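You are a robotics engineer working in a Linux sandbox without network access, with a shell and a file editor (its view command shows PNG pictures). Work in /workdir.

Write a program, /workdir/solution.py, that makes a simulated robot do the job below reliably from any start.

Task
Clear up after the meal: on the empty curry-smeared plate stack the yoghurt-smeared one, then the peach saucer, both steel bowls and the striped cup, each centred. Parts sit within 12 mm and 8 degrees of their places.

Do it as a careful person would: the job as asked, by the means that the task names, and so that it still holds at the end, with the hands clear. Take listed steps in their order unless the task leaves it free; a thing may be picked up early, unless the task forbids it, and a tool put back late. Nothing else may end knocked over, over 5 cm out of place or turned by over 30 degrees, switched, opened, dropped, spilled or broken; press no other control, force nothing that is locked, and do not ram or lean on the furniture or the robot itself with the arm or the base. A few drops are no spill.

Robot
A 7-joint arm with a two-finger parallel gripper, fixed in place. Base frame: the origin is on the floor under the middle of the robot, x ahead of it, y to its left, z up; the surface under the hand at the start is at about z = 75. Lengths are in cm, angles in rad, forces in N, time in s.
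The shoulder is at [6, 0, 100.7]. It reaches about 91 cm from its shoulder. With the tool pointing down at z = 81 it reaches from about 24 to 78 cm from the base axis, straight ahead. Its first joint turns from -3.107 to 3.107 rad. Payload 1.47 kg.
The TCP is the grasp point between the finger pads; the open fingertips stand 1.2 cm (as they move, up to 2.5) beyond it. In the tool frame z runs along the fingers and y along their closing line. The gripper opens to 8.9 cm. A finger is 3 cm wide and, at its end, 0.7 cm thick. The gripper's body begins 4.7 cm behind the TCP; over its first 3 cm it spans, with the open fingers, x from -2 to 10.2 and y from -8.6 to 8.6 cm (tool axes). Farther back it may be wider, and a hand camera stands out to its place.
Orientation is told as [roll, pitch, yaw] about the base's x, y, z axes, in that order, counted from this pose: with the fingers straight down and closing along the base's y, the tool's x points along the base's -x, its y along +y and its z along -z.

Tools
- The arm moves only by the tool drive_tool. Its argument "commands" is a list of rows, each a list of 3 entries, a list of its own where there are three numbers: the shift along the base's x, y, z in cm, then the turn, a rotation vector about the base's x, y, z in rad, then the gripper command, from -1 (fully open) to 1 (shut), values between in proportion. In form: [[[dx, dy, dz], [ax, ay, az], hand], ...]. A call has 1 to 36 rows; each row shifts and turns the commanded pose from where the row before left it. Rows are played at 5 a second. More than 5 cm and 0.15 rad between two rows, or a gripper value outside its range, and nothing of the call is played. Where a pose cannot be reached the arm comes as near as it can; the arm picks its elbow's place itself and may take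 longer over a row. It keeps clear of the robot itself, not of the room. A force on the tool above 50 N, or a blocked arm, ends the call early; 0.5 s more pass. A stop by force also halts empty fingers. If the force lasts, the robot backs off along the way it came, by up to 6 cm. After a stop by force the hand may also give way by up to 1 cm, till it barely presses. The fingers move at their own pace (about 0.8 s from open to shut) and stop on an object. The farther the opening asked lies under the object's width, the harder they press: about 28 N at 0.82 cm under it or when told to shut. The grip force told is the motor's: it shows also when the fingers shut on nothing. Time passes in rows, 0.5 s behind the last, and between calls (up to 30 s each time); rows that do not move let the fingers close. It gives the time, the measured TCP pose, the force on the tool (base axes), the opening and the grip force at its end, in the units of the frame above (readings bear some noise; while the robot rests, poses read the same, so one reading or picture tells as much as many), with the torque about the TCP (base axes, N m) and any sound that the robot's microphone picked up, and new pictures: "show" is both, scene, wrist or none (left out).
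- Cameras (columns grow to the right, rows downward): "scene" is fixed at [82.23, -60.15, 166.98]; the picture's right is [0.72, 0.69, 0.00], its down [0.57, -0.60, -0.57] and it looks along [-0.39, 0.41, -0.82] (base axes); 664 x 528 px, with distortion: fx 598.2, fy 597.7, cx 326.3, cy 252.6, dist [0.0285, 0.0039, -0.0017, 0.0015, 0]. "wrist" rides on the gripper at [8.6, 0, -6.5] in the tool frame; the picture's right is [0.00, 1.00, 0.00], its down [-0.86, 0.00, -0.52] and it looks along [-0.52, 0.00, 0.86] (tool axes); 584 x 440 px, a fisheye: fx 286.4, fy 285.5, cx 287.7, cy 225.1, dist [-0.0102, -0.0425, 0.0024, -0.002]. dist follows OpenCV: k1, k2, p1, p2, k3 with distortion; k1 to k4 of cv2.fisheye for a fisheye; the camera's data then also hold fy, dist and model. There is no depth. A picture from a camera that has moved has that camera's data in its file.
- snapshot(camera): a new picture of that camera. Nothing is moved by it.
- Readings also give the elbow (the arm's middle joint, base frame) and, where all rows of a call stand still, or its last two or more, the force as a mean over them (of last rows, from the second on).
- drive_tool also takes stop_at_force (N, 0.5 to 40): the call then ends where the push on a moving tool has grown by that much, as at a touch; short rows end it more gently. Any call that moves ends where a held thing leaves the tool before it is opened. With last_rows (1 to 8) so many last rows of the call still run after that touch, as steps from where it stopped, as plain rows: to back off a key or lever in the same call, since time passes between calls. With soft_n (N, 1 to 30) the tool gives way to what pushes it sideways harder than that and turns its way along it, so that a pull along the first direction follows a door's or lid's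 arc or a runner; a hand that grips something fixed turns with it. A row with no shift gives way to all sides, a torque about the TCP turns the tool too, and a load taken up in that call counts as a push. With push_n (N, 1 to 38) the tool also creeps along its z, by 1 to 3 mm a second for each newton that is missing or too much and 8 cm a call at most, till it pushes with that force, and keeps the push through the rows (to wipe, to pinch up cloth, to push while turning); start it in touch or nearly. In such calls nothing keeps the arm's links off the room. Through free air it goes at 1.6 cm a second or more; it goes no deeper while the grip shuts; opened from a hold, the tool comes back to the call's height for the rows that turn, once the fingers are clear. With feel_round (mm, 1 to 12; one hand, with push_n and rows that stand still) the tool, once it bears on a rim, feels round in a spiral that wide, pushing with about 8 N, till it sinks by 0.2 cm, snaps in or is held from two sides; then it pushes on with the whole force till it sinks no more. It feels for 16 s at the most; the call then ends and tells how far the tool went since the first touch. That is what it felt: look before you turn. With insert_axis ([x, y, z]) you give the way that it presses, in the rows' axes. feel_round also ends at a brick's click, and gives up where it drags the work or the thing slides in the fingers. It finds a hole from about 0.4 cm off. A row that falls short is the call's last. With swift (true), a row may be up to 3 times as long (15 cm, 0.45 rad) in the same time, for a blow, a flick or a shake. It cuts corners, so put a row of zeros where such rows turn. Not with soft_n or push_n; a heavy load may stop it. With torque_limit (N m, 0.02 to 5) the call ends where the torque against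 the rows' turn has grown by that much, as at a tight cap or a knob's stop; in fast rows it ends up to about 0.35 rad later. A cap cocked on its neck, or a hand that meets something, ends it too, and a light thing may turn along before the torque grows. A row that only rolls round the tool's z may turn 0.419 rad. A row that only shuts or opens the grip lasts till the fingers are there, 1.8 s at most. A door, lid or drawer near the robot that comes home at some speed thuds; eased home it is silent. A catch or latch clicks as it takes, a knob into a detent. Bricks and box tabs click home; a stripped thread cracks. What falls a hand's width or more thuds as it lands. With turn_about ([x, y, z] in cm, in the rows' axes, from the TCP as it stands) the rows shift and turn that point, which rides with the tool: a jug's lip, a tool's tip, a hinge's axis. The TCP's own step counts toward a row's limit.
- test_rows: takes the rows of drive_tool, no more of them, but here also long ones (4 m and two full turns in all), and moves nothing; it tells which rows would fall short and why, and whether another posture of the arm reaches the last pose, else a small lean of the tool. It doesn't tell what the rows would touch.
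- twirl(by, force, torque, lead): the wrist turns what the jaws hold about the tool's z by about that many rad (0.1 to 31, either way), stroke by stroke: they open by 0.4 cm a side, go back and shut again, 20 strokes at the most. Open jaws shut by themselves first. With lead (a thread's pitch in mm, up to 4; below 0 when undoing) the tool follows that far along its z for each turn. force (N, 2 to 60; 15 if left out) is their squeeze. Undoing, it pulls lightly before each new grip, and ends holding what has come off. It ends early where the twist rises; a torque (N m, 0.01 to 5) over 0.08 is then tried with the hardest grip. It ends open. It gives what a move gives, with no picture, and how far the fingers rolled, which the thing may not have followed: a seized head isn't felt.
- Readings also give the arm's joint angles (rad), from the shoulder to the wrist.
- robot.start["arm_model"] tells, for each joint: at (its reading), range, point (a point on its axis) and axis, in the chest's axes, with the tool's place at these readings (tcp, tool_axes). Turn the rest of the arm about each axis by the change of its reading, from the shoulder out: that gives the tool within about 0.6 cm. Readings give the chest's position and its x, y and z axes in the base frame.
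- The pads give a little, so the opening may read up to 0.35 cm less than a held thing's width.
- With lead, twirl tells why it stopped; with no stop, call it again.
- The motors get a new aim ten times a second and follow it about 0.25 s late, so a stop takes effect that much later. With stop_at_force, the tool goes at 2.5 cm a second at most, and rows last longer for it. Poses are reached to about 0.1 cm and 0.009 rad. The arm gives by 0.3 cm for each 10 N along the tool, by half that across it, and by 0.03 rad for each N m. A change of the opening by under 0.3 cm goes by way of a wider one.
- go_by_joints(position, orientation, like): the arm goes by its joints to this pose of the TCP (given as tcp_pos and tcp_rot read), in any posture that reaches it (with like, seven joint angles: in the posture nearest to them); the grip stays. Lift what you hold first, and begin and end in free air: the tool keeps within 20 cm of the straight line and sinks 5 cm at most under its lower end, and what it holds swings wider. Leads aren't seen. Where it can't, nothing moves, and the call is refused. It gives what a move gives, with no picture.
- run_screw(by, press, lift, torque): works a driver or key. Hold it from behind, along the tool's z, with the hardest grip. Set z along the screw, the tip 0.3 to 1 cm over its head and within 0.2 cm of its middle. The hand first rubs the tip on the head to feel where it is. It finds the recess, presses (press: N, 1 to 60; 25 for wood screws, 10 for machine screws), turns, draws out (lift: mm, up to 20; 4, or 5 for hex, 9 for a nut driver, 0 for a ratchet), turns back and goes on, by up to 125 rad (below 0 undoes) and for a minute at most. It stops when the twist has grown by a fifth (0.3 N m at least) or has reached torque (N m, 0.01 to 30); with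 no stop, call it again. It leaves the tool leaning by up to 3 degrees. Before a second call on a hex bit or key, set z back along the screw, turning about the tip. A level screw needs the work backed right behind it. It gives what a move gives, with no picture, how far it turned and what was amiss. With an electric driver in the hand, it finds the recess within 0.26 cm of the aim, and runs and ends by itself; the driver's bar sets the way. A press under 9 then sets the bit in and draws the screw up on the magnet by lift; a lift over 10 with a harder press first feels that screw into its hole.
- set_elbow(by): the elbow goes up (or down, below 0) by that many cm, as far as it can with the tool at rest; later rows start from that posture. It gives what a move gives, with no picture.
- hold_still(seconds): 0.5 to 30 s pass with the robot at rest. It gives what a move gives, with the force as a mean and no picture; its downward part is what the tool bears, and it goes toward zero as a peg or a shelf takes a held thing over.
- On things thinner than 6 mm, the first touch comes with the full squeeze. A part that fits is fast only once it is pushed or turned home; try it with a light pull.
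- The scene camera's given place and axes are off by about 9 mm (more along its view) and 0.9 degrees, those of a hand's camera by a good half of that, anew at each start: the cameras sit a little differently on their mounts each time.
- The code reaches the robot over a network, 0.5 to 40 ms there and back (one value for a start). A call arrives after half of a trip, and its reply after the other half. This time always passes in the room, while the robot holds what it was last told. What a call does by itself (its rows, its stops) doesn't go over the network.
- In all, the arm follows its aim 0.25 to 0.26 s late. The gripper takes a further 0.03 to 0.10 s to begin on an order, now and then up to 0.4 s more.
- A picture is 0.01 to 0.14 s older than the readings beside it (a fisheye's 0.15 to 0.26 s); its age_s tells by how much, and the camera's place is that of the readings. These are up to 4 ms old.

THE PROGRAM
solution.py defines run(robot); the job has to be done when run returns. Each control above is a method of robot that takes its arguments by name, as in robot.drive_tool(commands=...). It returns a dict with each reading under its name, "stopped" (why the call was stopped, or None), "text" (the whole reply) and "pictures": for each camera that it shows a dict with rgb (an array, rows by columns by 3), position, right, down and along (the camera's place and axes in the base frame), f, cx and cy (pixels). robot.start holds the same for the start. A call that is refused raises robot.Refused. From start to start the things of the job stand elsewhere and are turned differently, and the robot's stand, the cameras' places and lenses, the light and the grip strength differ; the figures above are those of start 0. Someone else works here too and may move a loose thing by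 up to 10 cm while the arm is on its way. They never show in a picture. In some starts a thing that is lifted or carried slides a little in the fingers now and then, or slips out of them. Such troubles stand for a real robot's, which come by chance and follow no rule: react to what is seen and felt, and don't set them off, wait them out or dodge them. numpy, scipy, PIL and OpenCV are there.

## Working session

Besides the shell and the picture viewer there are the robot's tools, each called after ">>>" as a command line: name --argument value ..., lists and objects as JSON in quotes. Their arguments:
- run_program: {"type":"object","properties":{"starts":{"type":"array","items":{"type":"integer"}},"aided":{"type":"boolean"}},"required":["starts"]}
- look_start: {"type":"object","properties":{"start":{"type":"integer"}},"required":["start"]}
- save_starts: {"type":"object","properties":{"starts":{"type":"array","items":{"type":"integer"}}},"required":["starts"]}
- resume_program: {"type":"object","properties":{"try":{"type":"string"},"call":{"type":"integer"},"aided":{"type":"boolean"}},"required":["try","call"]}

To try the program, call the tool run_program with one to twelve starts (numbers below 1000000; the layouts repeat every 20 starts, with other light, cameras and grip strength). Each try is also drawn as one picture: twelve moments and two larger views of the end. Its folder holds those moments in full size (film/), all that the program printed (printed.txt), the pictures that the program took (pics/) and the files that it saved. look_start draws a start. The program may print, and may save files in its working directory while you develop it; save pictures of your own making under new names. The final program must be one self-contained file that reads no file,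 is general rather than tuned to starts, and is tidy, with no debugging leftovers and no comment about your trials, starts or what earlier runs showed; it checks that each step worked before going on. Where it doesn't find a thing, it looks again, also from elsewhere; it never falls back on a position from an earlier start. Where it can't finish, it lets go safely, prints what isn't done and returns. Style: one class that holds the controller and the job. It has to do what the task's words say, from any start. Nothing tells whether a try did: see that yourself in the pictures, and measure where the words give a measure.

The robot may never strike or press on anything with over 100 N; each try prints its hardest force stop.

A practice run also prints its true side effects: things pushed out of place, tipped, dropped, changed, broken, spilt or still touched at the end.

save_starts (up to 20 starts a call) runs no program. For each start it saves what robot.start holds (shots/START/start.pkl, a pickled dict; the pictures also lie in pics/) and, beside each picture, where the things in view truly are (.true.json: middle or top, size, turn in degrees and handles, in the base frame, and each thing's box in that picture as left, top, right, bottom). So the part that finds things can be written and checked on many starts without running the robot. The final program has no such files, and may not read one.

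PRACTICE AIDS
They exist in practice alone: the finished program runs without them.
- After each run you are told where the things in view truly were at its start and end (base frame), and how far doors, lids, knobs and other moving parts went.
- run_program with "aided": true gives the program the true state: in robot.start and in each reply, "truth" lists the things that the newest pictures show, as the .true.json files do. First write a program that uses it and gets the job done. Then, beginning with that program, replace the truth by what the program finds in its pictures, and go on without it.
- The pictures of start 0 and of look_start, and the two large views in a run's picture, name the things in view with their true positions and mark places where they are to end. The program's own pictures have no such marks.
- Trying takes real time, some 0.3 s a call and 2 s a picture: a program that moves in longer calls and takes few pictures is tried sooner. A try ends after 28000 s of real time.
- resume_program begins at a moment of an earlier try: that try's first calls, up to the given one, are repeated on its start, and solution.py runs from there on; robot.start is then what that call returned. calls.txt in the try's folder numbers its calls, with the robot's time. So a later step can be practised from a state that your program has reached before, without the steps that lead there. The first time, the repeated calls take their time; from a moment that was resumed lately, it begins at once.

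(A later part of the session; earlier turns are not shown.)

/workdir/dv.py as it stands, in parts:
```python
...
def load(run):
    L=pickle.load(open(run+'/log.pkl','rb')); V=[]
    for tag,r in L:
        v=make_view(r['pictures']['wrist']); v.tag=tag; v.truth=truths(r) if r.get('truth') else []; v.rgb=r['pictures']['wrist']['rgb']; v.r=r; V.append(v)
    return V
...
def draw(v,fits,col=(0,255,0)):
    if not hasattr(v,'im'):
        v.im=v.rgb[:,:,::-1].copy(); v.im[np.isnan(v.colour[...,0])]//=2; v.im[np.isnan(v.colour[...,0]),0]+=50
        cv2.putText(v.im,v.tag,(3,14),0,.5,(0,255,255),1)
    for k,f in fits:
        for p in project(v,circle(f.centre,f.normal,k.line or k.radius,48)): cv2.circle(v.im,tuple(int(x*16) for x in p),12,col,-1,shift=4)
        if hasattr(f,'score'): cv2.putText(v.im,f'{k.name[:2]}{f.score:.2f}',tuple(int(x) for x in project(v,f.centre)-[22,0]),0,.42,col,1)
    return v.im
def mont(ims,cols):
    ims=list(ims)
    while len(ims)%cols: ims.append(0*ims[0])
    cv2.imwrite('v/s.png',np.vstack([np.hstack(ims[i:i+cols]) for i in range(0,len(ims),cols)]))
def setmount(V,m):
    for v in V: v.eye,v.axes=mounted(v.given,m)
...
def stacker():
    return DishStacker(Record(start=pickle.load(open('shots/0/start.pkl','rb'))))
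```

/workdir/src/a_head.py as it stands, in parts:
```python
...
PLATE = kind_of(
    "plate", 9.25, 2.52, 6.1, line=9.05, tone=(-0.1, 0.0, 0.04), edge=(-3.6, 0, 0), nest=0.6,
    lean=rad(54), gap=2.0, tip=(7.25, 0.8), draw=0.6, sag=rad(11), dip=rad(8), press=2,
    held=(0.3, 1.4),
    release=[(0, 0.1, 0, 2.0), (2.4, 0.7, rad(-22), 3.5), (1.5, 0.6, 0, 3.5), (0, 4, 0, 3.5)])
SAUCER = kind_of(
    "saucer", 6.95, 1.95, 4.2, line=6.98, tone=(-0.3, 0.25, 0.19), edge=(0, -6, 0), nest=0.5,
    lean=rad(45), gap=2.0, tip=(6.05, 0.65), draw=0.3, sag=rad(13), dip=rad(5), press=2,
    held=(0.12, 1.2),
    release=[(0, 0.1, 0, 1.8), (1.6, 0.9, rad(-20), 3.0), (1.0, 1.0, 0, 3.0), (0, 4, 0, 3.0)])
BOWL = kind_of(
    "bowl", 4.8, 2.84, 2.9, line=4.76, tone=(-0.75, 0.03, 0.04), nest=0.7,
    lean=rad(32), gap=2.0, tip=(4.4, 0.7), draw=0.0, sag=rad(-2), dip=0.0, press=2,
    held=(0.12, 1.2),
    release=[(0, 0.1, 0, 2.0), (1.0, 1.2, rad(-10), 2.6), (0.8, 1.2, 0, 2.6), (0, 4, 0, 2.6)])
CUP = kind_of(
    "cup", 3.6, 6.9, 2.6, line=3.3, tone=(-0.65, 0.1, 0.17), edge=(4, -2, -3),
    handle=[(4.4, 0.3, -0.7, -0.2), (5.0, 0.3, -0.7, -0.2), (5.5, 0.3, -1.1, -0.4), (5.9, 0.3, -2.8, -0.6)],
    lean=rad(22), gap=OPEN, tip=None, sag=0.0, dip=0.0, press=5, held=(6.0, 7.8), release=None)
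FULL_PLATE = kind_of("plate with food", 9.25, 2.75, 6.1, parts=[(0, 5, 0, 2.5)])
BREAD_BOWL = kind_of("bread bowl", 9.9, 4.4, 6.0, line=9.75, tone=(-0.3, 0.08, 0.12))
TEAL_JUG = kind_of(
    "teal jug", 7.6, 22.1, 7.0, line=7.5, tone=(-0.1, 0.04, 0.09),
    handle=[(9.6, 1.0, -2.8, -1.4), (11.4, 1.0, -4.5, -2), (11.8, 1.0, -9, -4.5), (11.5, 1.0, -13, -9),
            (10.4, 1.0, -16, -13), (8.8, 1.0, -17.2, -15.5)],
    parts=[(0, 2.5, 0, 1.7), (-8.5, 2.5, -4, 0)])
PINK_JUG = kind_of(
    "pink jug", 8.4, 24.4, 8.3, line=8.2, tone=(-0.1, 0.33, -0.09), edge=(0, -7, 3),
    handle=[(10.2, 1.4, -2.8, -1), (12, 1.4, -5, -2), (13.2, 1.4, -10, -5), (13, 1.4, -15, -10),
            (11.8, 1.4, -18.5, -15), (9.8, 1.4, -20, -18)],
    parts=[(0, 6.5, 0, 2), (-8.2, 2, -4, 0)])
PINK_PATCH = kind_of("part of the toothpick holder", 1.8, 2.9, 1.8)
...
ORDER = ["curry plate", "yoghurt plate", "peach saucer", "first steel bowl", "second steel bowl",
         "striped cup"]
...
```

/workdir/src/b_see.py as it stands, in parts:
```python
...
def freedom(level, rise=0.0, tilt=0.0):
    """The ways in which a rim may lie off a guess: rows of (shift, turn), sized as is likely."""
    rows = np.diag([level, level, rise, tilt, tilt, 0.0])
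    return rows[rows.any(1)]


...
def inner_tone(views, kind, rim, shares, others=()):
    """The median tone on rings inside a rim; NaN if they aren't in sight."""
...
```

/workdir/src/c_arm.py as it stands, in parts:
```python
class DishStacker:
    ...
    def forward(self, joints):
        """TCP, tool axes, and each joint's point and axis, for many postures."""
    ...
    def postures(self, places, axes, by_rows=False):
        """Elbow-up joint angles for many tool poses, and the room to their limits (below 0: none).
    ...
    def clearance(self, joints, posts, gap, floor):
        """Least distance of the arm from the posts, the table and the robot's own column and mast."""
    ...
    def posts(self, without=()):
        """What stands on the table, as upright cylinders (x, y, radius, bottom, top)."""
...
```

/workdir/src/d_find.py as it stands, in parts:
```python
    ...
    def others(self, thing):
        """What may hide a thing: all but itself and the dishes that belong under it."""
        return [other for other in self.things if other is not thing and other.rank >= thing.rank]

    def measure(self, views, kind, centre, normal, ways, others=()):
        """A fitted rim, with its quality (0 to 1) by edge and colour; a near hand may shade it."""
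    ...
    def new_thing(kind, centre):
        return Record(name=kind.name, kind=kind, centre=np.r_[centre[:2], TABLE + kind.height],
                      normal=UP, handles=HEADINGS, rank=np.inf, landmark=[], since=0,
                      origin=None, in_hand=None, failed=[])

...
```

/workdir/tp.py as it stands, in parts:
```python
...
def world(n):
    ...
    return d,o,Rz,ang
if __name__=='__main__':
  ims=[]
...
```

```bash
cd /workdir && grep -v '^   \. ' runs/010_start5/log.txt | grep -v '^  File\|^    \|^Trace\|^$' | cut -c1-200
```

```text
mount [-0.44  0.6  -1.03  0.   -0.   -0.  ]
THING yoghurt plate [ 52.36 -10.7   77.52] 
THING curry plate [65.55  2.52 77.52] 
THING peach saucer [86.17  0.39 76.95] 
THING first steel bowl [ 57.7  -48.43  77.84] 
THING second steel bowl [ 21.59 -37.7   77.84] 
THING striped cup [ 40.   -20.81  81.9 ] [237.]
THING teal jug [ 71.02 -16.13  97.1 ] [165.]
THING pink jug [ 65.43 -33.41  99.4 ] [138.]
THING bread bowl [ 49.55 -65.95  79.4 ] 
THING part of the toothpick holder [72.43 14.81 77.9 ] 
THING part of the toothpick holder [74.9  15.42 77.9 ] 
THING part of the toothpick holder [77.43 14.81 77.9 ] 
  find 10 yoghurt plate q0.77 s0.77 seen0.86 d [ 0.    0.   -0.08]
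INSPECT yoghurt plate [ 52.3  -10.68  77.52] [18.72  0.  ] err [-0.1  -0.08 -0.02] tilt 0.0/0 | base err [-0.15 -0.08 -0.02] tilt 0.0/0
  GRIP 120 -1 
  find 11 yoghurt plate q0.95 s0.95 seen0.88 d [ 0.12 -0.09  0.01]
  HOVER True err [ 0.02 -0.17 -0.02] tilt 0.0/0
  find 12 yoghurt plate q0.89 s0.90 seen0.85 d [-0.09 -0.07 -0.03]
  HOVER True err [ 0.02 -0.17 -0.02] tilt 0.0/0
  find 13 yoghurt plate q0.92 s0.92 seen0.80 d [-0.05 -0.15  0.04]
  HOVER True err [ 0.02 -0.17 -0.02] tilt 0.0/0
  HAND 14 [-0.04  0.25 -0.15] 2.8 err [-0.11 -0.    0.23] tilt 2.5/3
  HAND 15 [-0.01  0.29 -0.18] 2.9 err [-0.1  -0.03  0.25] tilt 0.2/1
  find 15 curry plate q0.75 s0.83 seen0.35 d [ 0.2  -0.29  0.02]
  HAND 16 [-0.09  0.4   0.5 ] 3.4 err [ 0.11 -0.58 -0.05] tilt 7.2/7
  find 16 curry plate q0.72 s0.78 seen0.47 d [ 0.06 -0.12  0.01]
  HAND 17 [-0.09  0.24 -0.1 ] 2.8 err [-0.15 -0.15  0.19] tilt 8.6/8
  find 17 curry plate q0.70 s0.77 seen0.48 d [ 0.06 -0.12  0.01]
  HAND 18 [-0.08  0.24 -0.04] 2.9 err [-0.09 -0.15  0.09] tilt 8.1/7
  find 18 curry plate q0.75 s0.79 seen0.48 d [ 0.03 -0.04  0.08]
  LETGO [ 0.22 -0.31  1.15]
  find 20 yoghurt plate q0.66 s0.66 seen0.91 d [ 0.   -0.06  0.2 ]
INSPECT yoghurt plate [65.56  2.46 78.32] [0.21 1.  ] err [-0.13 -0.15  0.09] tilt 1.0/1 | base err [-0.14 -0.04 -0.02] tilt 0.0/0
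  find 22 peach saucer q0.91 s0.91 seen0.97 d [ 0.12 -0.12 -0.09]
INSPECT peach saucer [86.29  0.27 76.95] [20.88  0.  ] err [-0.11 -0.13 -0.  ] tilt 0.0/0 | base err [-0.13 -0.15  0.09] tilt 1.0/1
  GRIP 135 -1 
  find 23 peach saucer q0.87 s0.87 seen0.93 d [ 0.    0.03 -0.03]
  HOVER True err [-0.11 -0.1  -0.  ] tilt 0.0/0
  find 24 peach saucer q0.82 s0.82 seen0.89 d [ 0.06 -0.08  0.  ]
  HOVER True err [-0.11 -0.1  -0.  ] tilt 0.0/0
  find 25 peach saucer q0.79 s0.79 seen0.87 d [ 0.03 -0.1   0.  ]
  HOVER True err [-0.11 -0.1  -0.  ] tilt 0.0/0
  HAND 26 [-0.06 -0.03  0.01] 1.3 err [-0.09 -0.12  0.17] tilt 1.6/1
  HAND 27 [-0.13  0.04  0.15] 1.5 err [-0.06 -0.26  0.17] tilt 0.8/1
  find 27 yoghurt plate q0.57 s0.68 seen0.49 d [ 0.05 -0.09  0.02]
  HAND 28 [-0.08 -0.03  0.04] 1.1 err [-0.08 -0.11  0.12] tilt 5.4/6
  find 28 yoghurt plate q0.70 s0.81 seen0.44 d [ 0.06 -0.1   0.  ]
  LETGO [ 0.15 -0.19  0.7 ]
  find 30 peach saucer q0.93 s0.93 seen0.95 d [-0.23  0.37 -0.17]
  find 30 yoghurt plate q0.64 s0.70 seen0.89 d [-0.01  0.1  -0.17]
INSPECT peach saucer [65.33  2.83 78.03] [0.4  0.78] err [-0.08  0.03 -0.03] tilt 0.8/0 | base err [-0.14  0.04  0.09] tilt 1.0/0
  find 32 first steel bowl q0.67 s0.67 seen1.00 d [ 0.    0.24 -0.05]
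INSPECT first steel bowl [ 57.7  -48.18  77.84] [51.37  0.  ] err [-0.2   0.12  0.  ] tilt 0.0/0 | base err [-0.14  0.04  0.09] tilt 1.0/0
  GRIP 180 1 
  find 33 first steel bowl q0.66 s0.83 seen1.00 d [ 0.05 -0.1   0.01]
  HOVER True err [-0.15  0.01  0.  ] tilt 0.0/0
  find 34 first steel bowl q0.87 s0.87 seen1.00 d [ 4.08 -5.38  0.02]
  HOVER False err [-0.17  0.04  0.  ] tilt 0.0/0
TROUBLE first steel bowl Traceback (most recent call last):
RuntimeError: the first steel bowl has been moved
  find 37 first steel bowl q0.72 s0.73 seen1.00 d [ 0.07  0.09 -0.03]
INSPECT first steel bowl [ 61.87 -53.6   77.84] [56.29  0.  ] err [-0.13  0.1   0.  ] tilt 0.0/0 | base err [-0.14  0.04  0.09] tilt 1.0/0
  GRIP 165 1 
  find 38 first steel bowl q0.63 s0.86 seen1.00 d [-0.04 -0.17 -0.  ]
  HOVER True err [-0.17 -0.06  0.  ] tilt 0.0/0
  find 39 first steel bowl q0.77 s0.77 seen0.85 d [ 0.02 -0.02 -0.  ]
  HOVER True err [-0.17 -0.06  0.  ] tilt 0.0/0
  find 40 first steel bowl q0.81 s0.81 seen0.79 d [-0.05  0.03 -0.01]
  HOVER True err [-0.17 -0.06  0.  ] tilt 0.0/0
  HAND 41 [-0.15  0.16  0.23] 1.5 err [ 0.28  0.14 -0.26] tilt 1.5/1
  HAND 42 [-0.15  0.17  0.27] 2.7 err [ 0.36  0.12 -0.31] tilt 1.5/1
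  HAND 43 [-0.13  0.18  0.2 ] 2.2 err [ 0.31  0.05 -0.17] tilt 0.7/2
  HAND 44 [-0.18  0.15  0.36] 3.2 err [ 0.43  0.16 -0.37] tilt 1.0/1
  find 44 yoghurt plate q0.57 s0.62 seen0.57 d [-0.1   0.02 -0.17]
  HAND 45 [-0.06  0.28  0.13] 2.9 err [ 0.2  0.1 -0.2] tilt 0.4/2
  find 45 yoghurt plate q0.56 s0.61 seen0.56 d [ 0.01  0.04 -0.11]
  LETGO [-0.   -0.07 -0.02]
  find 47 first steel bowl q0.90 s0.90 seen1.00 d [-0.19 -0.08  0.2 ]
  find 47 yoghurt plate q0.73 s0.78 seen0.92 d [ 0.12 -0.04 -0.15]
INSPECT first steel bowl [65.36  2.47 79.57] [0.4  1.45] err [-0.06  0.04  0.03] tilt 1.4/0 | base err [-0.01  0.01  0.09] tilt 1.0/0
  find 49 second steel bowl q0.89 s0.89 seen1.00 d [-0.09 -0.14 -0.04]
INSPECT second steel bowl [ 21.47 -37.87  77.84] [59.93  0.  ] err [-0.23 -0.07  0.  ] tilt 0.0/0 | base err [-0.01  0.01  0.09] tilt 1.0/0
  GRIP 165 1 
  find 50 second steel bowl q0.88 s0.90 seen1.00 d [0.01 0.04 0.01]
  HOVER True err [-0.22 -0.03  0.  ] tilt 0.0/0
  find 51 second steel bowl q0.80 s0.80 seen0.79 d [-0.02  0.04 -0.01]
  HOVER True err [-0.22 -0.03  0.  ] tilt 0.0/0
  find 52 second steel bowl q0.87 s0.88 seen0.77 d [ 0.01  0.1  -0.02]
  HOVER True err [-0.22 -0.03  0.  ] tilt 0.0/0
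  HAND 53 [-0.14  0.19  0.27] 1.8 err [ 0.24  0.09 -0.26] tilt 2.0/1
  HAND 54 [-0.11  0.24  0.23] 2.9 err [ 0.18  0.12 -0.24] tilt 1.1/1
  HAND 55 [-0.12  0.25  0.18] 2.3 err [ 0.17  0.16 -0.18] tilt 1.3/2
  HAND 56 [-0.17  0.22  0.33] 2.4 err [ 0.33  0.08 -0.27] tilt 0.2/1
  find 56 yoghurt plate q0.69 s0.73 seen0.57 d [-0.17  0.14 -0.13]
  LETGO [-0.02 -0.05  1.03]
  find 58 second steel bowl q0.78 s0.78 seen1.00 d [ 0.16 -0.12  0.07]
  find 58 yoghurt plate q0.57 s0.61 seen0.92 d [-0.22 -0.17 -0.38]
INSPECT second steel bowl [65.84  2.4  80.34] [ 0.17 10.15] err [-0.1  -0.2  -0.07] tilt 10.2/7 | base err [-0.23 -0.17  0.09] tilt 1.0/0
NUDGE second steel bowl
  find 60 second steel bowl q0.75 s0.75 seen1.00 d [0.11 0.03 0.16]
  find 60 yoghurt plate q0.65 s0.70 seen0.90 d [ 0.11  0.12 -0.03]
INSPECT second steel bowl [65.94  2.43 80.5 ] [0.36 6.02] err [0.04 0.02 0.17] tilt 6.0/3 | base err [-0.12 -0.05  0.09] tilt 1.0/0
NUDGE second steel bowl
  find 62 second steel bowl q0.77 s0.77 seen1.00 d [-0.13 -0.   -0.36]
  find 62 yoghurt plate q0.72 s0.78 seen0.91 d [ 0.01  0.12 -0.05]
INSPECT second steel bowl [65.81  2.42 80.14] [0.27 2.21] err [-0.01 -0.03  0.  ] tilt 2.2/1 | base err [-0.11  0.08  0.09] tilt 1.0/0
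  find 64 striped cup q0.90 s0.90 seen1.00 d [0.13 0.05 0.  ]
INSPECT striped cup [ 40.12 -20.78  81.9 ] [34.66  0.  ] err [-0.25 -0.09 -0.01] tilt 0.0/0 handle [237.]/-125.0 | base err [-0.11  0.08  0.09] tilt 1.0/0
  GRIP 330 0 [234.]
  find 65 striped cup q0.96 s0.97 seen1.00 d [0.15 0.04 0.03]
  HOVER True err [-0.1  -0.05 -0.01] tilt 0.0/0 handle [234.]/-125.0
  find 66 striped cup q0.78 s0.78 seen1.00 d [0.04 0.08 0.13]
  HOVER True err [-0.1  -0.05 -0.01] tilt 0.0/0 handle [234.]/-125.0
  find 67 striped cup q0.88 s0.88 seen0.82 d [0.2  0.15 0.15]
  HOVER True err [-0.1  -0.05 -0.01] tilt 0.0/0 handle [234.]/-125.0
  HAND 68 [ 0.32 -0.05 -0.21] 0.7 err [-0.01  0.27  0.11] tilt 0.8/0
  HAND 69 [ 0.4  -0.09 -0.33] 0.5 err [-0.14  0.22  0.26] tilt 0.6/1
  HAND 70 [ 0.4  -0.04 -0.37] 0.5 err [-0.09  0.31  0.3 ] tilt 0.6/0
  find 70 yoghurt plate NONE
TROUBLE striped cup ent call last):
RuntimeError: the stack isn't to be seen
  HAND 72 [ 0.52 -0.07 -0.5 ] 1.4 err [-0.09  0.42  0.42] tilt 1.8/0
  HAND 73 [ 0.57 -0.03 -0.41] 2.6 err [-0.03  0.55  0.32] tilt 1.2/1
  HAND 74 [ 0.31 -0.   -0.21] 0.8 err [0.04 0.21 0.08] tilt 2.3/2
  HAND 75 [ 0.27 -0.03 -0.2 ] 1.3 err [0.07 0.13 0.1 ] tilt 0.6/1
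  LETGO [-25.48 -23.47  -2.56]
  find 77 yoghurt plate q0.81 s0.86 seen1.00 d [ 0.03  0.02 -0.11]
  find 79 striped cup q0.95 s0.96 seen1.00 d [-0.35 -0.37 -0.03]
INSPECT striped cup [ 39.74 -21.12  81.9 ] [35.21  0.  ] err [-0.18 -0.07 -0.01] tilt 0.0/0 handle [234.]/-95.0 | base err [-0.07  0.09  0.09] tilt 1.0/0
  GRIP 330 0 [234.]
  find 80 striped cup q0.97 s0.97 seen1.00 d [0.13 0.07 0.07]
  HOVER True err [-0.05  0.01 -0.01] tilt 0.0/0 handle [234.]/-95.0
  find 81 striped cup q0.78 s0.78 seen1.00 d [0.14 0.06 0.09]
  HOVER True err [-0.05  0.01 -0.01] tilt 0.0/0 handle [234.]/-95.0
  find 82 striped cup q0.79 s0.79 seen0.82 d [0.15 0.19 0.07]
  HOVER True err [-0.05  0.01 -0.01] tilt 0.0/0 handle [234.]/-95.0
  HAND 83 [ 0.06 -0.04 -0.13] 1.3 err [-0.06 -0.08  0.  ] tilt 1.2/0
  HAND 84 [ 0.17 -0.07 -0.19] 2.7 err [-0.03 -0.09  0.1 ] tilt 1.5/1
  HAND 85 [ 0.27 -0.06 -0.29] 1.7 err [0.06 0.07 0.2 ] tilt 1.2/3
  find 85 yoghurt plate NONE
TROUBLE striped cup ent call last):
RuntimeError: the stack isn't to be seen
  HAND 87 [ 0.41 -0.05 -0.43] 0.3 err [-0.05  0.31  0.4 ] tilt 2.6/3
  HAND 88 [ 0.47  0.   -0.44] 2.1 err [0.07 0.53 0.29] tilt 2.3/0
  HAND 89 [ 0.22  0.03 -0.23] 1.2 err [0.15 0.11 0.08] tilt 1.6/2
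  LETGO [-25.8  -23.82  -2.58]
  find 91 yoghurt plate q0.79 s0.83 seen1.00 d [-0.04  0.   -0.09]
  find 93 striped cup q0.67 s0.67 seen1.00 d [-0.2  -0.51  0.32]
INSPECT striped cup [ 39.54 -21.64  82.22] [35.64  0.42] err [-0.04 -0.26  0.31] tilt 0.4/0 handle [234.]/-64.0 | base err [-0.12  0.1   0.09] tilt 1.0/0
  GRIP 330 0 [234.]
  find 94 striped cup q0.98 s0.98 seen1.00 d [ 0.07  0.28 -0.01]
  HOVER True err [0.03 0.02 0.31] tilt 0.4/0 handle [234.]/-64.0
  find 95 striped cup q0.83 s0.83 seen1.00 d [ 0.1   0.14 -0.07]
  HOVER True err [0.03 0.02 0.31] tilt 0.4/0 handle [234.]/-64.0
  find 96 striped cup q0.82 s0.82 seen0.81 d [ 0.17  0.22 -0.09]
  HOVER True err [0.03 0.02 0.31] tilt 0.4/0 handle [234.]/-64.0
  HAND 97 [ 0.17 -0.02  0.18] 0.5 err [0.12 0.07 0.11] tilt 0.4/0
  HAND 98 [ 0.45 -0.04 -0.14] 1.7 err [0.05 0.62 0.43] tilt 2.0/0
  HAND 99 [ 0.55 -0.11 -0.25] 2.7 err [0.   0.73 0.5 ] tilt 1.4/2
  find 99 yoghurt plate q0.58 s0.64 seen0.67 d [-0.06 -0.14 -0.05]
  LETGO [ 0.09 -0.03  0.54]
  find 101 striped cup q0.95 s0.95 seen1.00 d [-0.04 -0.76 -0.17]
  find 101 yoghurt plate q0.75 s0.80 seen1.00 d [-0.   -0.12 -0.3 ]
INSPECT striped cup [65.52  1.85 84.48] [0.75 2.22] err [-0.1  -0.12 -0.12] tilt 2.2/0 handle [234.]/-36.0 | base err [-0.12 -0.02  0.09] tilt 1.0/0
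  GRIP 270 0 [ 39. 171. 324.]
  find 108 striped cup q0.90 s0.90 seen1.00 d [-0.   -0.11  0.04]
  HOVER True err [-0.1  -0.23 -0.12] tilt 2.2/0 handle [ 39. 171. 324.]/-36.0
  find 109 striped cup q0.83 s0.83 seen0.87 d [0.04 0.09 0.11]
  HOVER True err [-0.1  -0.23 -0.12] tilt 2.2/0 handle [ 39. 171. 324.]/-36.0
  find 110 striped cup q0.71 s0.72 seen0.54 d [0.33 0.2  0.38]
  HOVER True err [-0.1  -0.23 -0.12] tilt 2.2/0 handle [ 39. 171. 324.]/-36.0
  HAND 111 [ 0.07  0.05 -0.16] 2.8 err [ 0.   -0.04  0.01] tilt 2.3/0
  find 111 yoghurt plate q0.63 s0.73 seen0.66 d [-0.05 -0.05 -0.03]
  HAND 112 [ 0.08  0.07 -0.15] 3.4 err [-0.04 -0.05 -0.05] tilt 1.1/2
  find 112 yoghurt plate q0.64 s0.76 seen0.65 d [-0.01 -0.01 -0.04]
  LETGO [ 0.13 -0.08  0.03]
  find 114 striped cup q0.91 s0.95 seen1.00 d [ 0.03 -0.19 -0.17]
  find 114 yoghurt plate q0.77 s0.86 seen1.00 d [-0.04  0.05 -0.17]
INSPECT striped cup [65.6   2.3  84.48] [0.34 0.8 ] err [-0.08 -0.04 -0.13] tilt 0.8/0 handle [ 39. 171. 324.]/-37.0 | base err [-0.16  0.03  0.09] tilt 1.0/0
real 841.4424726963043
```

```bash
cd /workdir && grep -n -A32 'HAND 53' runs/010_start2/log.txt | grep -v '^[0-9]*-  File\|^[0-9]*-    [a-z~^]' | cut -c1-330 | head -30; cat > t17.py <<'E'
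from dv import *
K={k.name:k for k in (PLATE,SAUCER,BOWL,CUP,FULL_PLATE,BREAD_BOWL,TEAL_JUG,PINK_JUG,PINK_PATCH)}
def state(v):
    d=stacker(); d.mount,d.white=v.r['mount'],v.r['white']; setmount([v],d.mount)
    for n,k,c,nn,ih,h in v.r['belief']:
        t=d.new_thing(K[k],c); t.name,t.centre,t.normal,t.in_hand,t.handles=n,c,nn,ih,h; t.rank=ORDER.index(n) if n in ORDER else np.inf; d.things.append(t)
        if ih is not None: p,R=v.r['pose']; t.centre,t.normal=p+R@ih[0],R@ih[1]
    d.dishes=sorted([t for t in d.things if t.rank<9],key=lambda t:t.rank); return d
if __name__=='__main__':
  ims=[]
  for run,ids in(('runs/010_start2',(14,36,38)),('runs/010_start5',(70,85,99))):
    V=load(run)
    for i in ids:
        v=V[i]; d=state(v); t=d.dishes[1]; f=d.measure([v],PLATE,t.centre,t.normal,freedom(.5,.1),d.others(t))
        print(i,f.score,f.seen,f.quality,inner_tone([v],PLATE,f,(.7,.8,.9),d.others(t))-d.white,np.linalg.norm(v.eye-t.centre))
        ims.append(draw(v,[(PLATE,f)]+[(x.kind,x) for x in d.dishes[3:]]))
  mont(ims,3)
E
python3 t17.py
```

```text
193:  HAND 53 [-0.33  0.16  0.07] 0.4 err [-0.32  0.2  -0.09] tilt 1.1/1
194-   . drive t 283.6 dt 7.7 [30.   15.79 81.95] 0.56 [0.1, -0.9, -0.3] q [ 0.08 -0.5   0.41  3.03  1.3   0.6  -0.39]   
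195-  HAND 54 [-0.25  0.14  0.13] 0.5 err [-0.2   0.28 -0.15] tilt 0.3/1
196-   . drive t 286.0 dt 2.4 [28.16 17.75 81.81] 0.56 [0.3, 0.9, -1.4] q [ 0.4  -0.52  0.25  3.08  1.33  0.45 -0.3 ]   ["row 4 (row 4: the arm would meet the robot's body; short by 0.5 cm and 0.0 rad)"]
197-TROUBLE first steel bowl ~~^^^^^^^^^^^^^^^^^^
203-RuntimeError: a pose was out of reach
204-
205-   . drive t 286.8 dt 0.8 [28.18 17.76 81.9 ] 0.56 [-0.1, 1.2, -0.4] q [ 0.4  -0.52  0.25  3.08  1.32  0.46 -0.29]   ["row 1 (row 1: the arm would meet the robot's body; short by 0.7 cm and 0.0 rad)"]
206-   . drive t 289.4 dt 2.6 [28.3  17.74 78.35] 0.56 [0.3, -0.1, 1.0] q [ 0.43 -0.27  0.24  3.    1.68  0.37 -0.68]  stopped in row 11: the force on the tool changed by as much as was asked; the co 
207-   . drive t 291.0 dt 1.6 [28.3  17.74 78.35] 1.97 [0.0, -0.1, 0.6] q [ 0.43 -0.27  0.24  3.    1.68  0.37 -0.68]   
208-   . drive t 293.8 dt 2.8 [27.91 16.6  80.49] 1.97 [0.2, 0.2, -0.9] q [ 1.78 -0.81 -1.16  2.9   1.92 -0.41 -1.19]   
209-   . drive t 297.4 dt 3.6 [27.89 16.56 87.51] 1.97 [-0.2, 0.0, 0.3] q [ 1.78 -1.04 -0.98  2.78  2.16 -0.74 -1.35]   
210-TROUBLE first steel bowl "solution.py", line 975, in locate
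217-RuntimeError: there is no free way to a pose
218-
219-   . drive t 299.0 dt 1.6 [27.89 16.56 87.51] 1.97 [-0.2, 0.0, 0.3] q [ 1.78 -1.04 -0.98  2.78  2.16 -0.74 -1.35]   
220-TROUBLE first steel bowl "solution.py", line 975, in locate
14 0.7087418 0.6833333333333333 0.69890493 [0.03 0.02 0.04] 17.136828055728248
36 0.0 0.0 0.0 [nan nan nan] 34.34342417424471
38 0.7098495 0.5583333333333333 0.0042841174 [-0.59  0.09  0.06] 16.413608686694133
70 0.6823683 0.65 0.03529733 [-0.68  0.08  0.06] 18.55857855328955
85 0.6274131 0.6333333333333333 0.0026360617 [-0.74  0.09  0.07] 18.918468468691945
99 0.64210635 0.6666666666666666 0.57612675 [-0.7   0.03  0.06] 18.602198351253147
```

View /workdir/v/s.png

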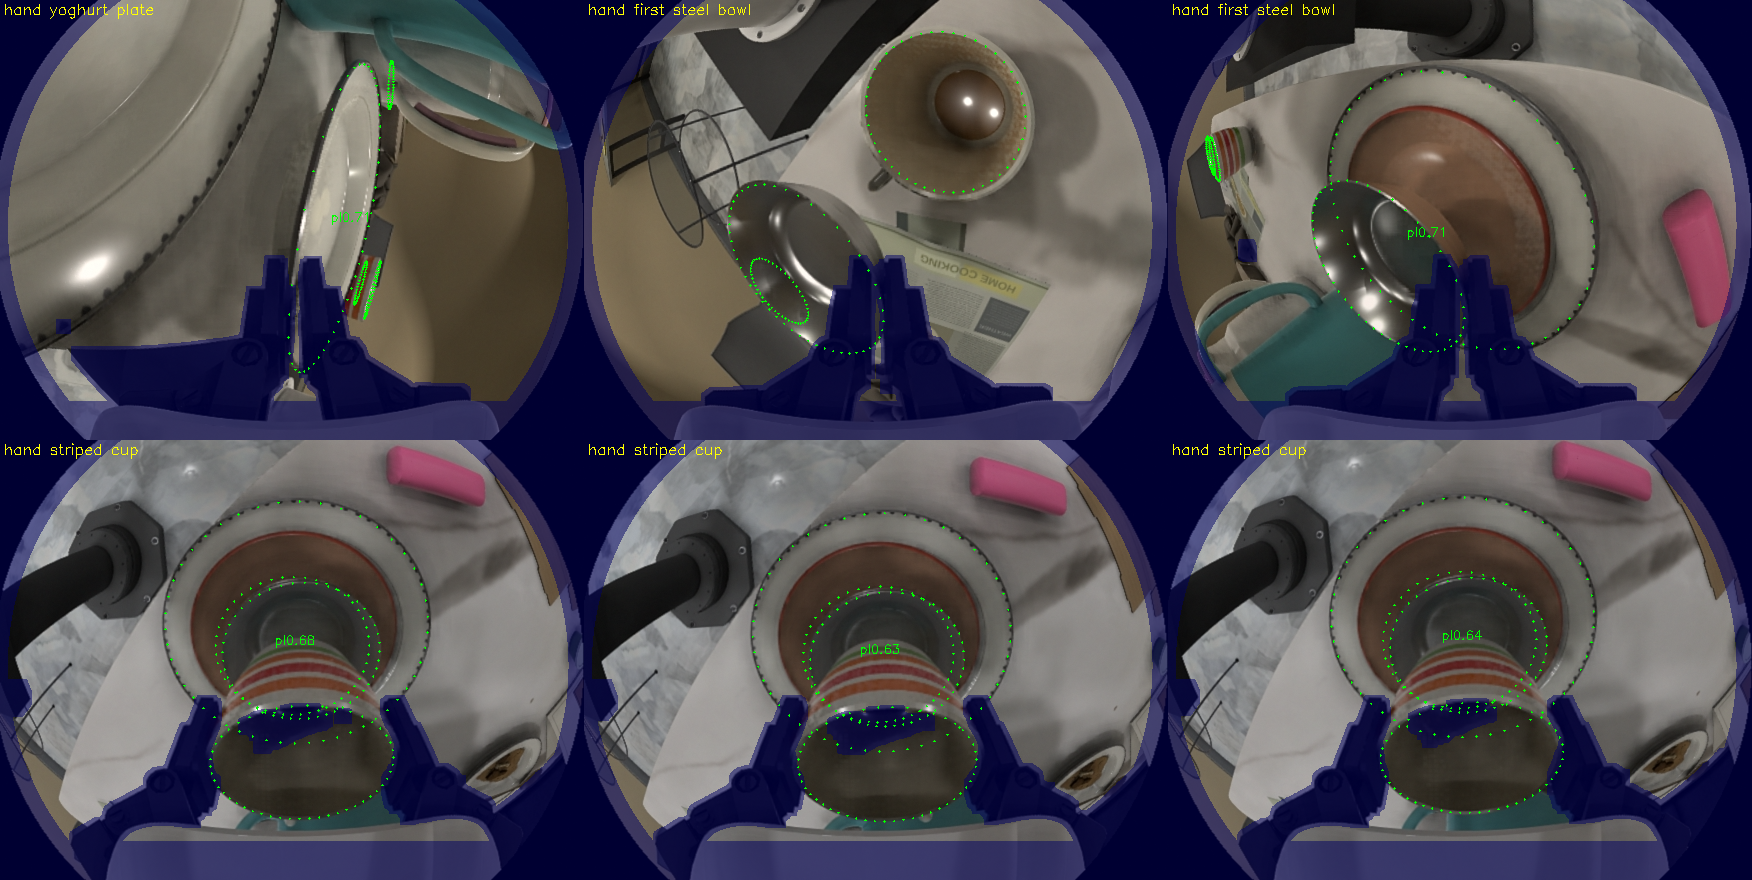

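```bash
cd /workdir && cat > tq.py <<'E'
from tp import *
d,o,Rz,ang=world(2)
print(d.model.range.T, d.shoulder)
for q in ([0.4,-0.52,0.25,3.08,1.33,0.45,-0.3],[0.08,-0.5,0.41,3.03,1.3,0.6,-0.39],[0.43,-0.27,0.24,3.,1.68,0.37,-0.68],[1.78,-1.04,-0.98,2.78,2.16,-0.74,-1.35]):
    q=np.array([q]); tcp,tool,pts,sh=d.forward(q); print('tcp',tcp,'z',tool[0,:,2],'x',tool[0,:,0],'\n',pts[0,[1,3,4,5,6]].ravel())
    j,sp=d.postures(tcp,tool,True); print(' mine',j,sp,d.clearance(np.vstack([q,j]),np.zeros((0,5)),1.,60),d.clearance(np.vstack([q,j]),d.posts(),1.,60))
E
python3 tq.py; grep -h ' \. ' runs/010_start2/log.txt runs/009_start{3,9}/log.txt | grep -o 'q \[.*\]' | tr -d '[]' | awk '$5>2.95{print}' | head -20; python3 -c "
import pickle;s=pickle.load(open('shots/2/start.pkl','rb'));print({k:v for k,v in s.items() if k not in('pictures','text')})" | cut -c1-1800
```

```text
[[-3.05 -2.02 -3.05 -0.05 -3.05 -1.66 -3.05]
 [ 3.05  2.06  3.05  3.16  3.05  3.11  3.05]] [  6.     0.01 100.69]
tcp [[28.2  17.59 81.81]] z [ 0.14  0.49 -0.86] x [ 0.97 -0.26  0.01] 
 [  6.     0.01 100.69  -3.84  -2.75 128.65  18.25   9.24 104.13  18.25   9.24 104.13  26.12  10.25  94.7 ]
 mine [[ 0.64 -0.51  0.    3.1   1.22  0.34 -0.23]] [0.02] [2.84 2.42] [2.02 2.02]
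tcp [[30.01 15.71 81.85]] z [ 0.13  0.49 -0.86] x [ 0.97 -0.26 -0.  ] 
 [  6.     0.01 100.69  -3.95   1.31 128.72  20.77   7.89 104.66  20.77   7.89 104.66  28.13   8.41  94.8 ]
 mine [[ 0.47 -0.47  0.    3.05  1.13  0.43 -0.29]] [0.07] [4.24 3.62] [1.28 1.28]
tcp [[28.13 17.75 78.23]] z [ 0.13  0.49 -0.86] x [ 0.97 -0.25  0.01] 
 [  6.     0.01 100.69   2.85  -0.07 130.29  20.2   11.16 101.9   20.2   11.16 101.9   26.18  10.44  91.16]
 mine [[ 0.67 -0.26  0.    3.    1.67  0.31 -0.69]] [0.12] [5.55 5.65] [-1.56 -1.56]
tcp [[28.04 16.49 87.52]] z [ 0.14  0.49 -0.86] x [ 0.97 -0.25  0.01] 
 [  6.     0.01 100.69  15.2  -22.35 118.05  24.55  11.04 112.52  24.55  11.04 112.52  25.95   9.17 100.42]
 mine [[ 0.44 -0.89  0.    3.13  0.69  0.65  0.18]] [-0.01] [ 8.77 -0.27] [ 2.69 -0.27]
q  1.05 -0.37  0.12  2.98  1.68 -0.04 -0.01
q  0.08 -0.5   0.41  3.03  1.3   0.6  -0.39
q  0.4  -0.52  0.25  3.08  1.33  0.45 -0.3    "row 4 (row 4: the arm would meet the robot's body; short by 0.5 cm and 0.0 rad)"
q  0.4  -0.52  0.25  3.08  1.32  0.46 -0.29   "row 1 (row 1: the arm would meet the robot's body; short by 0.7 cm and 0.0 rad)"
q  0.43 -0.27  0.24  3.    1.68  0.37 -0.68
q  0.43 -0.27  0.24  3.    1.68  0.37 -0.68
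{'stopped': None, 'time_s': 0.0, 'tcp_pos': [36.57, 13.24, 103.25], 'tcp_rot': [0.0, 0.0, 0.0], 'contact_force': [0.0, -0.3, 0.5], 'wrist_torque': [-0.02, -0.01, -0.01], 'finger_gap': 8.89, 'finger_force': 0.1, 'joint angles': [1.051, -0.581, -0.501, 2.311, -0.274, 1.363, -2.463], 'elbow': [2.24, -12.12, 127.73], 'chest position': [0.0, 0.01, 100.69], 'chest axes': [[1.0, -0.0002, 0.0], [0.0002, 1.0, 0.0], [0.0, 0.0, 1.0]], 'arm_model': {'at': [1.05016, -0.58207, -0.50091, 2.31012, -0.27314, 1.36293, -2.46249], 'range': [[-3.05433, 3.05433], [-2.02458, 2.05949], [-3.05433, 3.05433], [-0.05236, 3.15905], [-3.05433, 3.05433], [-1.65806, 3.10669], [-3.05433, 3.05433]], 'point': [[6.0, 0.0, 0.0], [6.0, 0.0, 0.0], [-2.01, -13.97, 24.48], [2.09, -11.89, 27.01], [30.68, 8.5, 27.23], [30.68, 8.5, 27.23], [36.59, 13.27, 17.53]], 'axis': [[0.0, 0.0, 1.0], [-0.8675, 0.4975, 0.0], [-0.2735, -0.4769, 0.8354], [-0.5614, 0.7843, 0.264], [0.7614, 0.6145, -0.2066], [-0.628, 0.7782, 0.0], [-0.0001, -0.0001, -1.0]], 'slides': [False, False, False, False, False, False, False], 'tcp': [36.59, 13.27, 2.55], 'tool_axes': [[-1.0, 0.0001, 0.0001], [0.0001, 1.0, -0.0001], [-0.0001, -0.0001, -1.0]]}}
```

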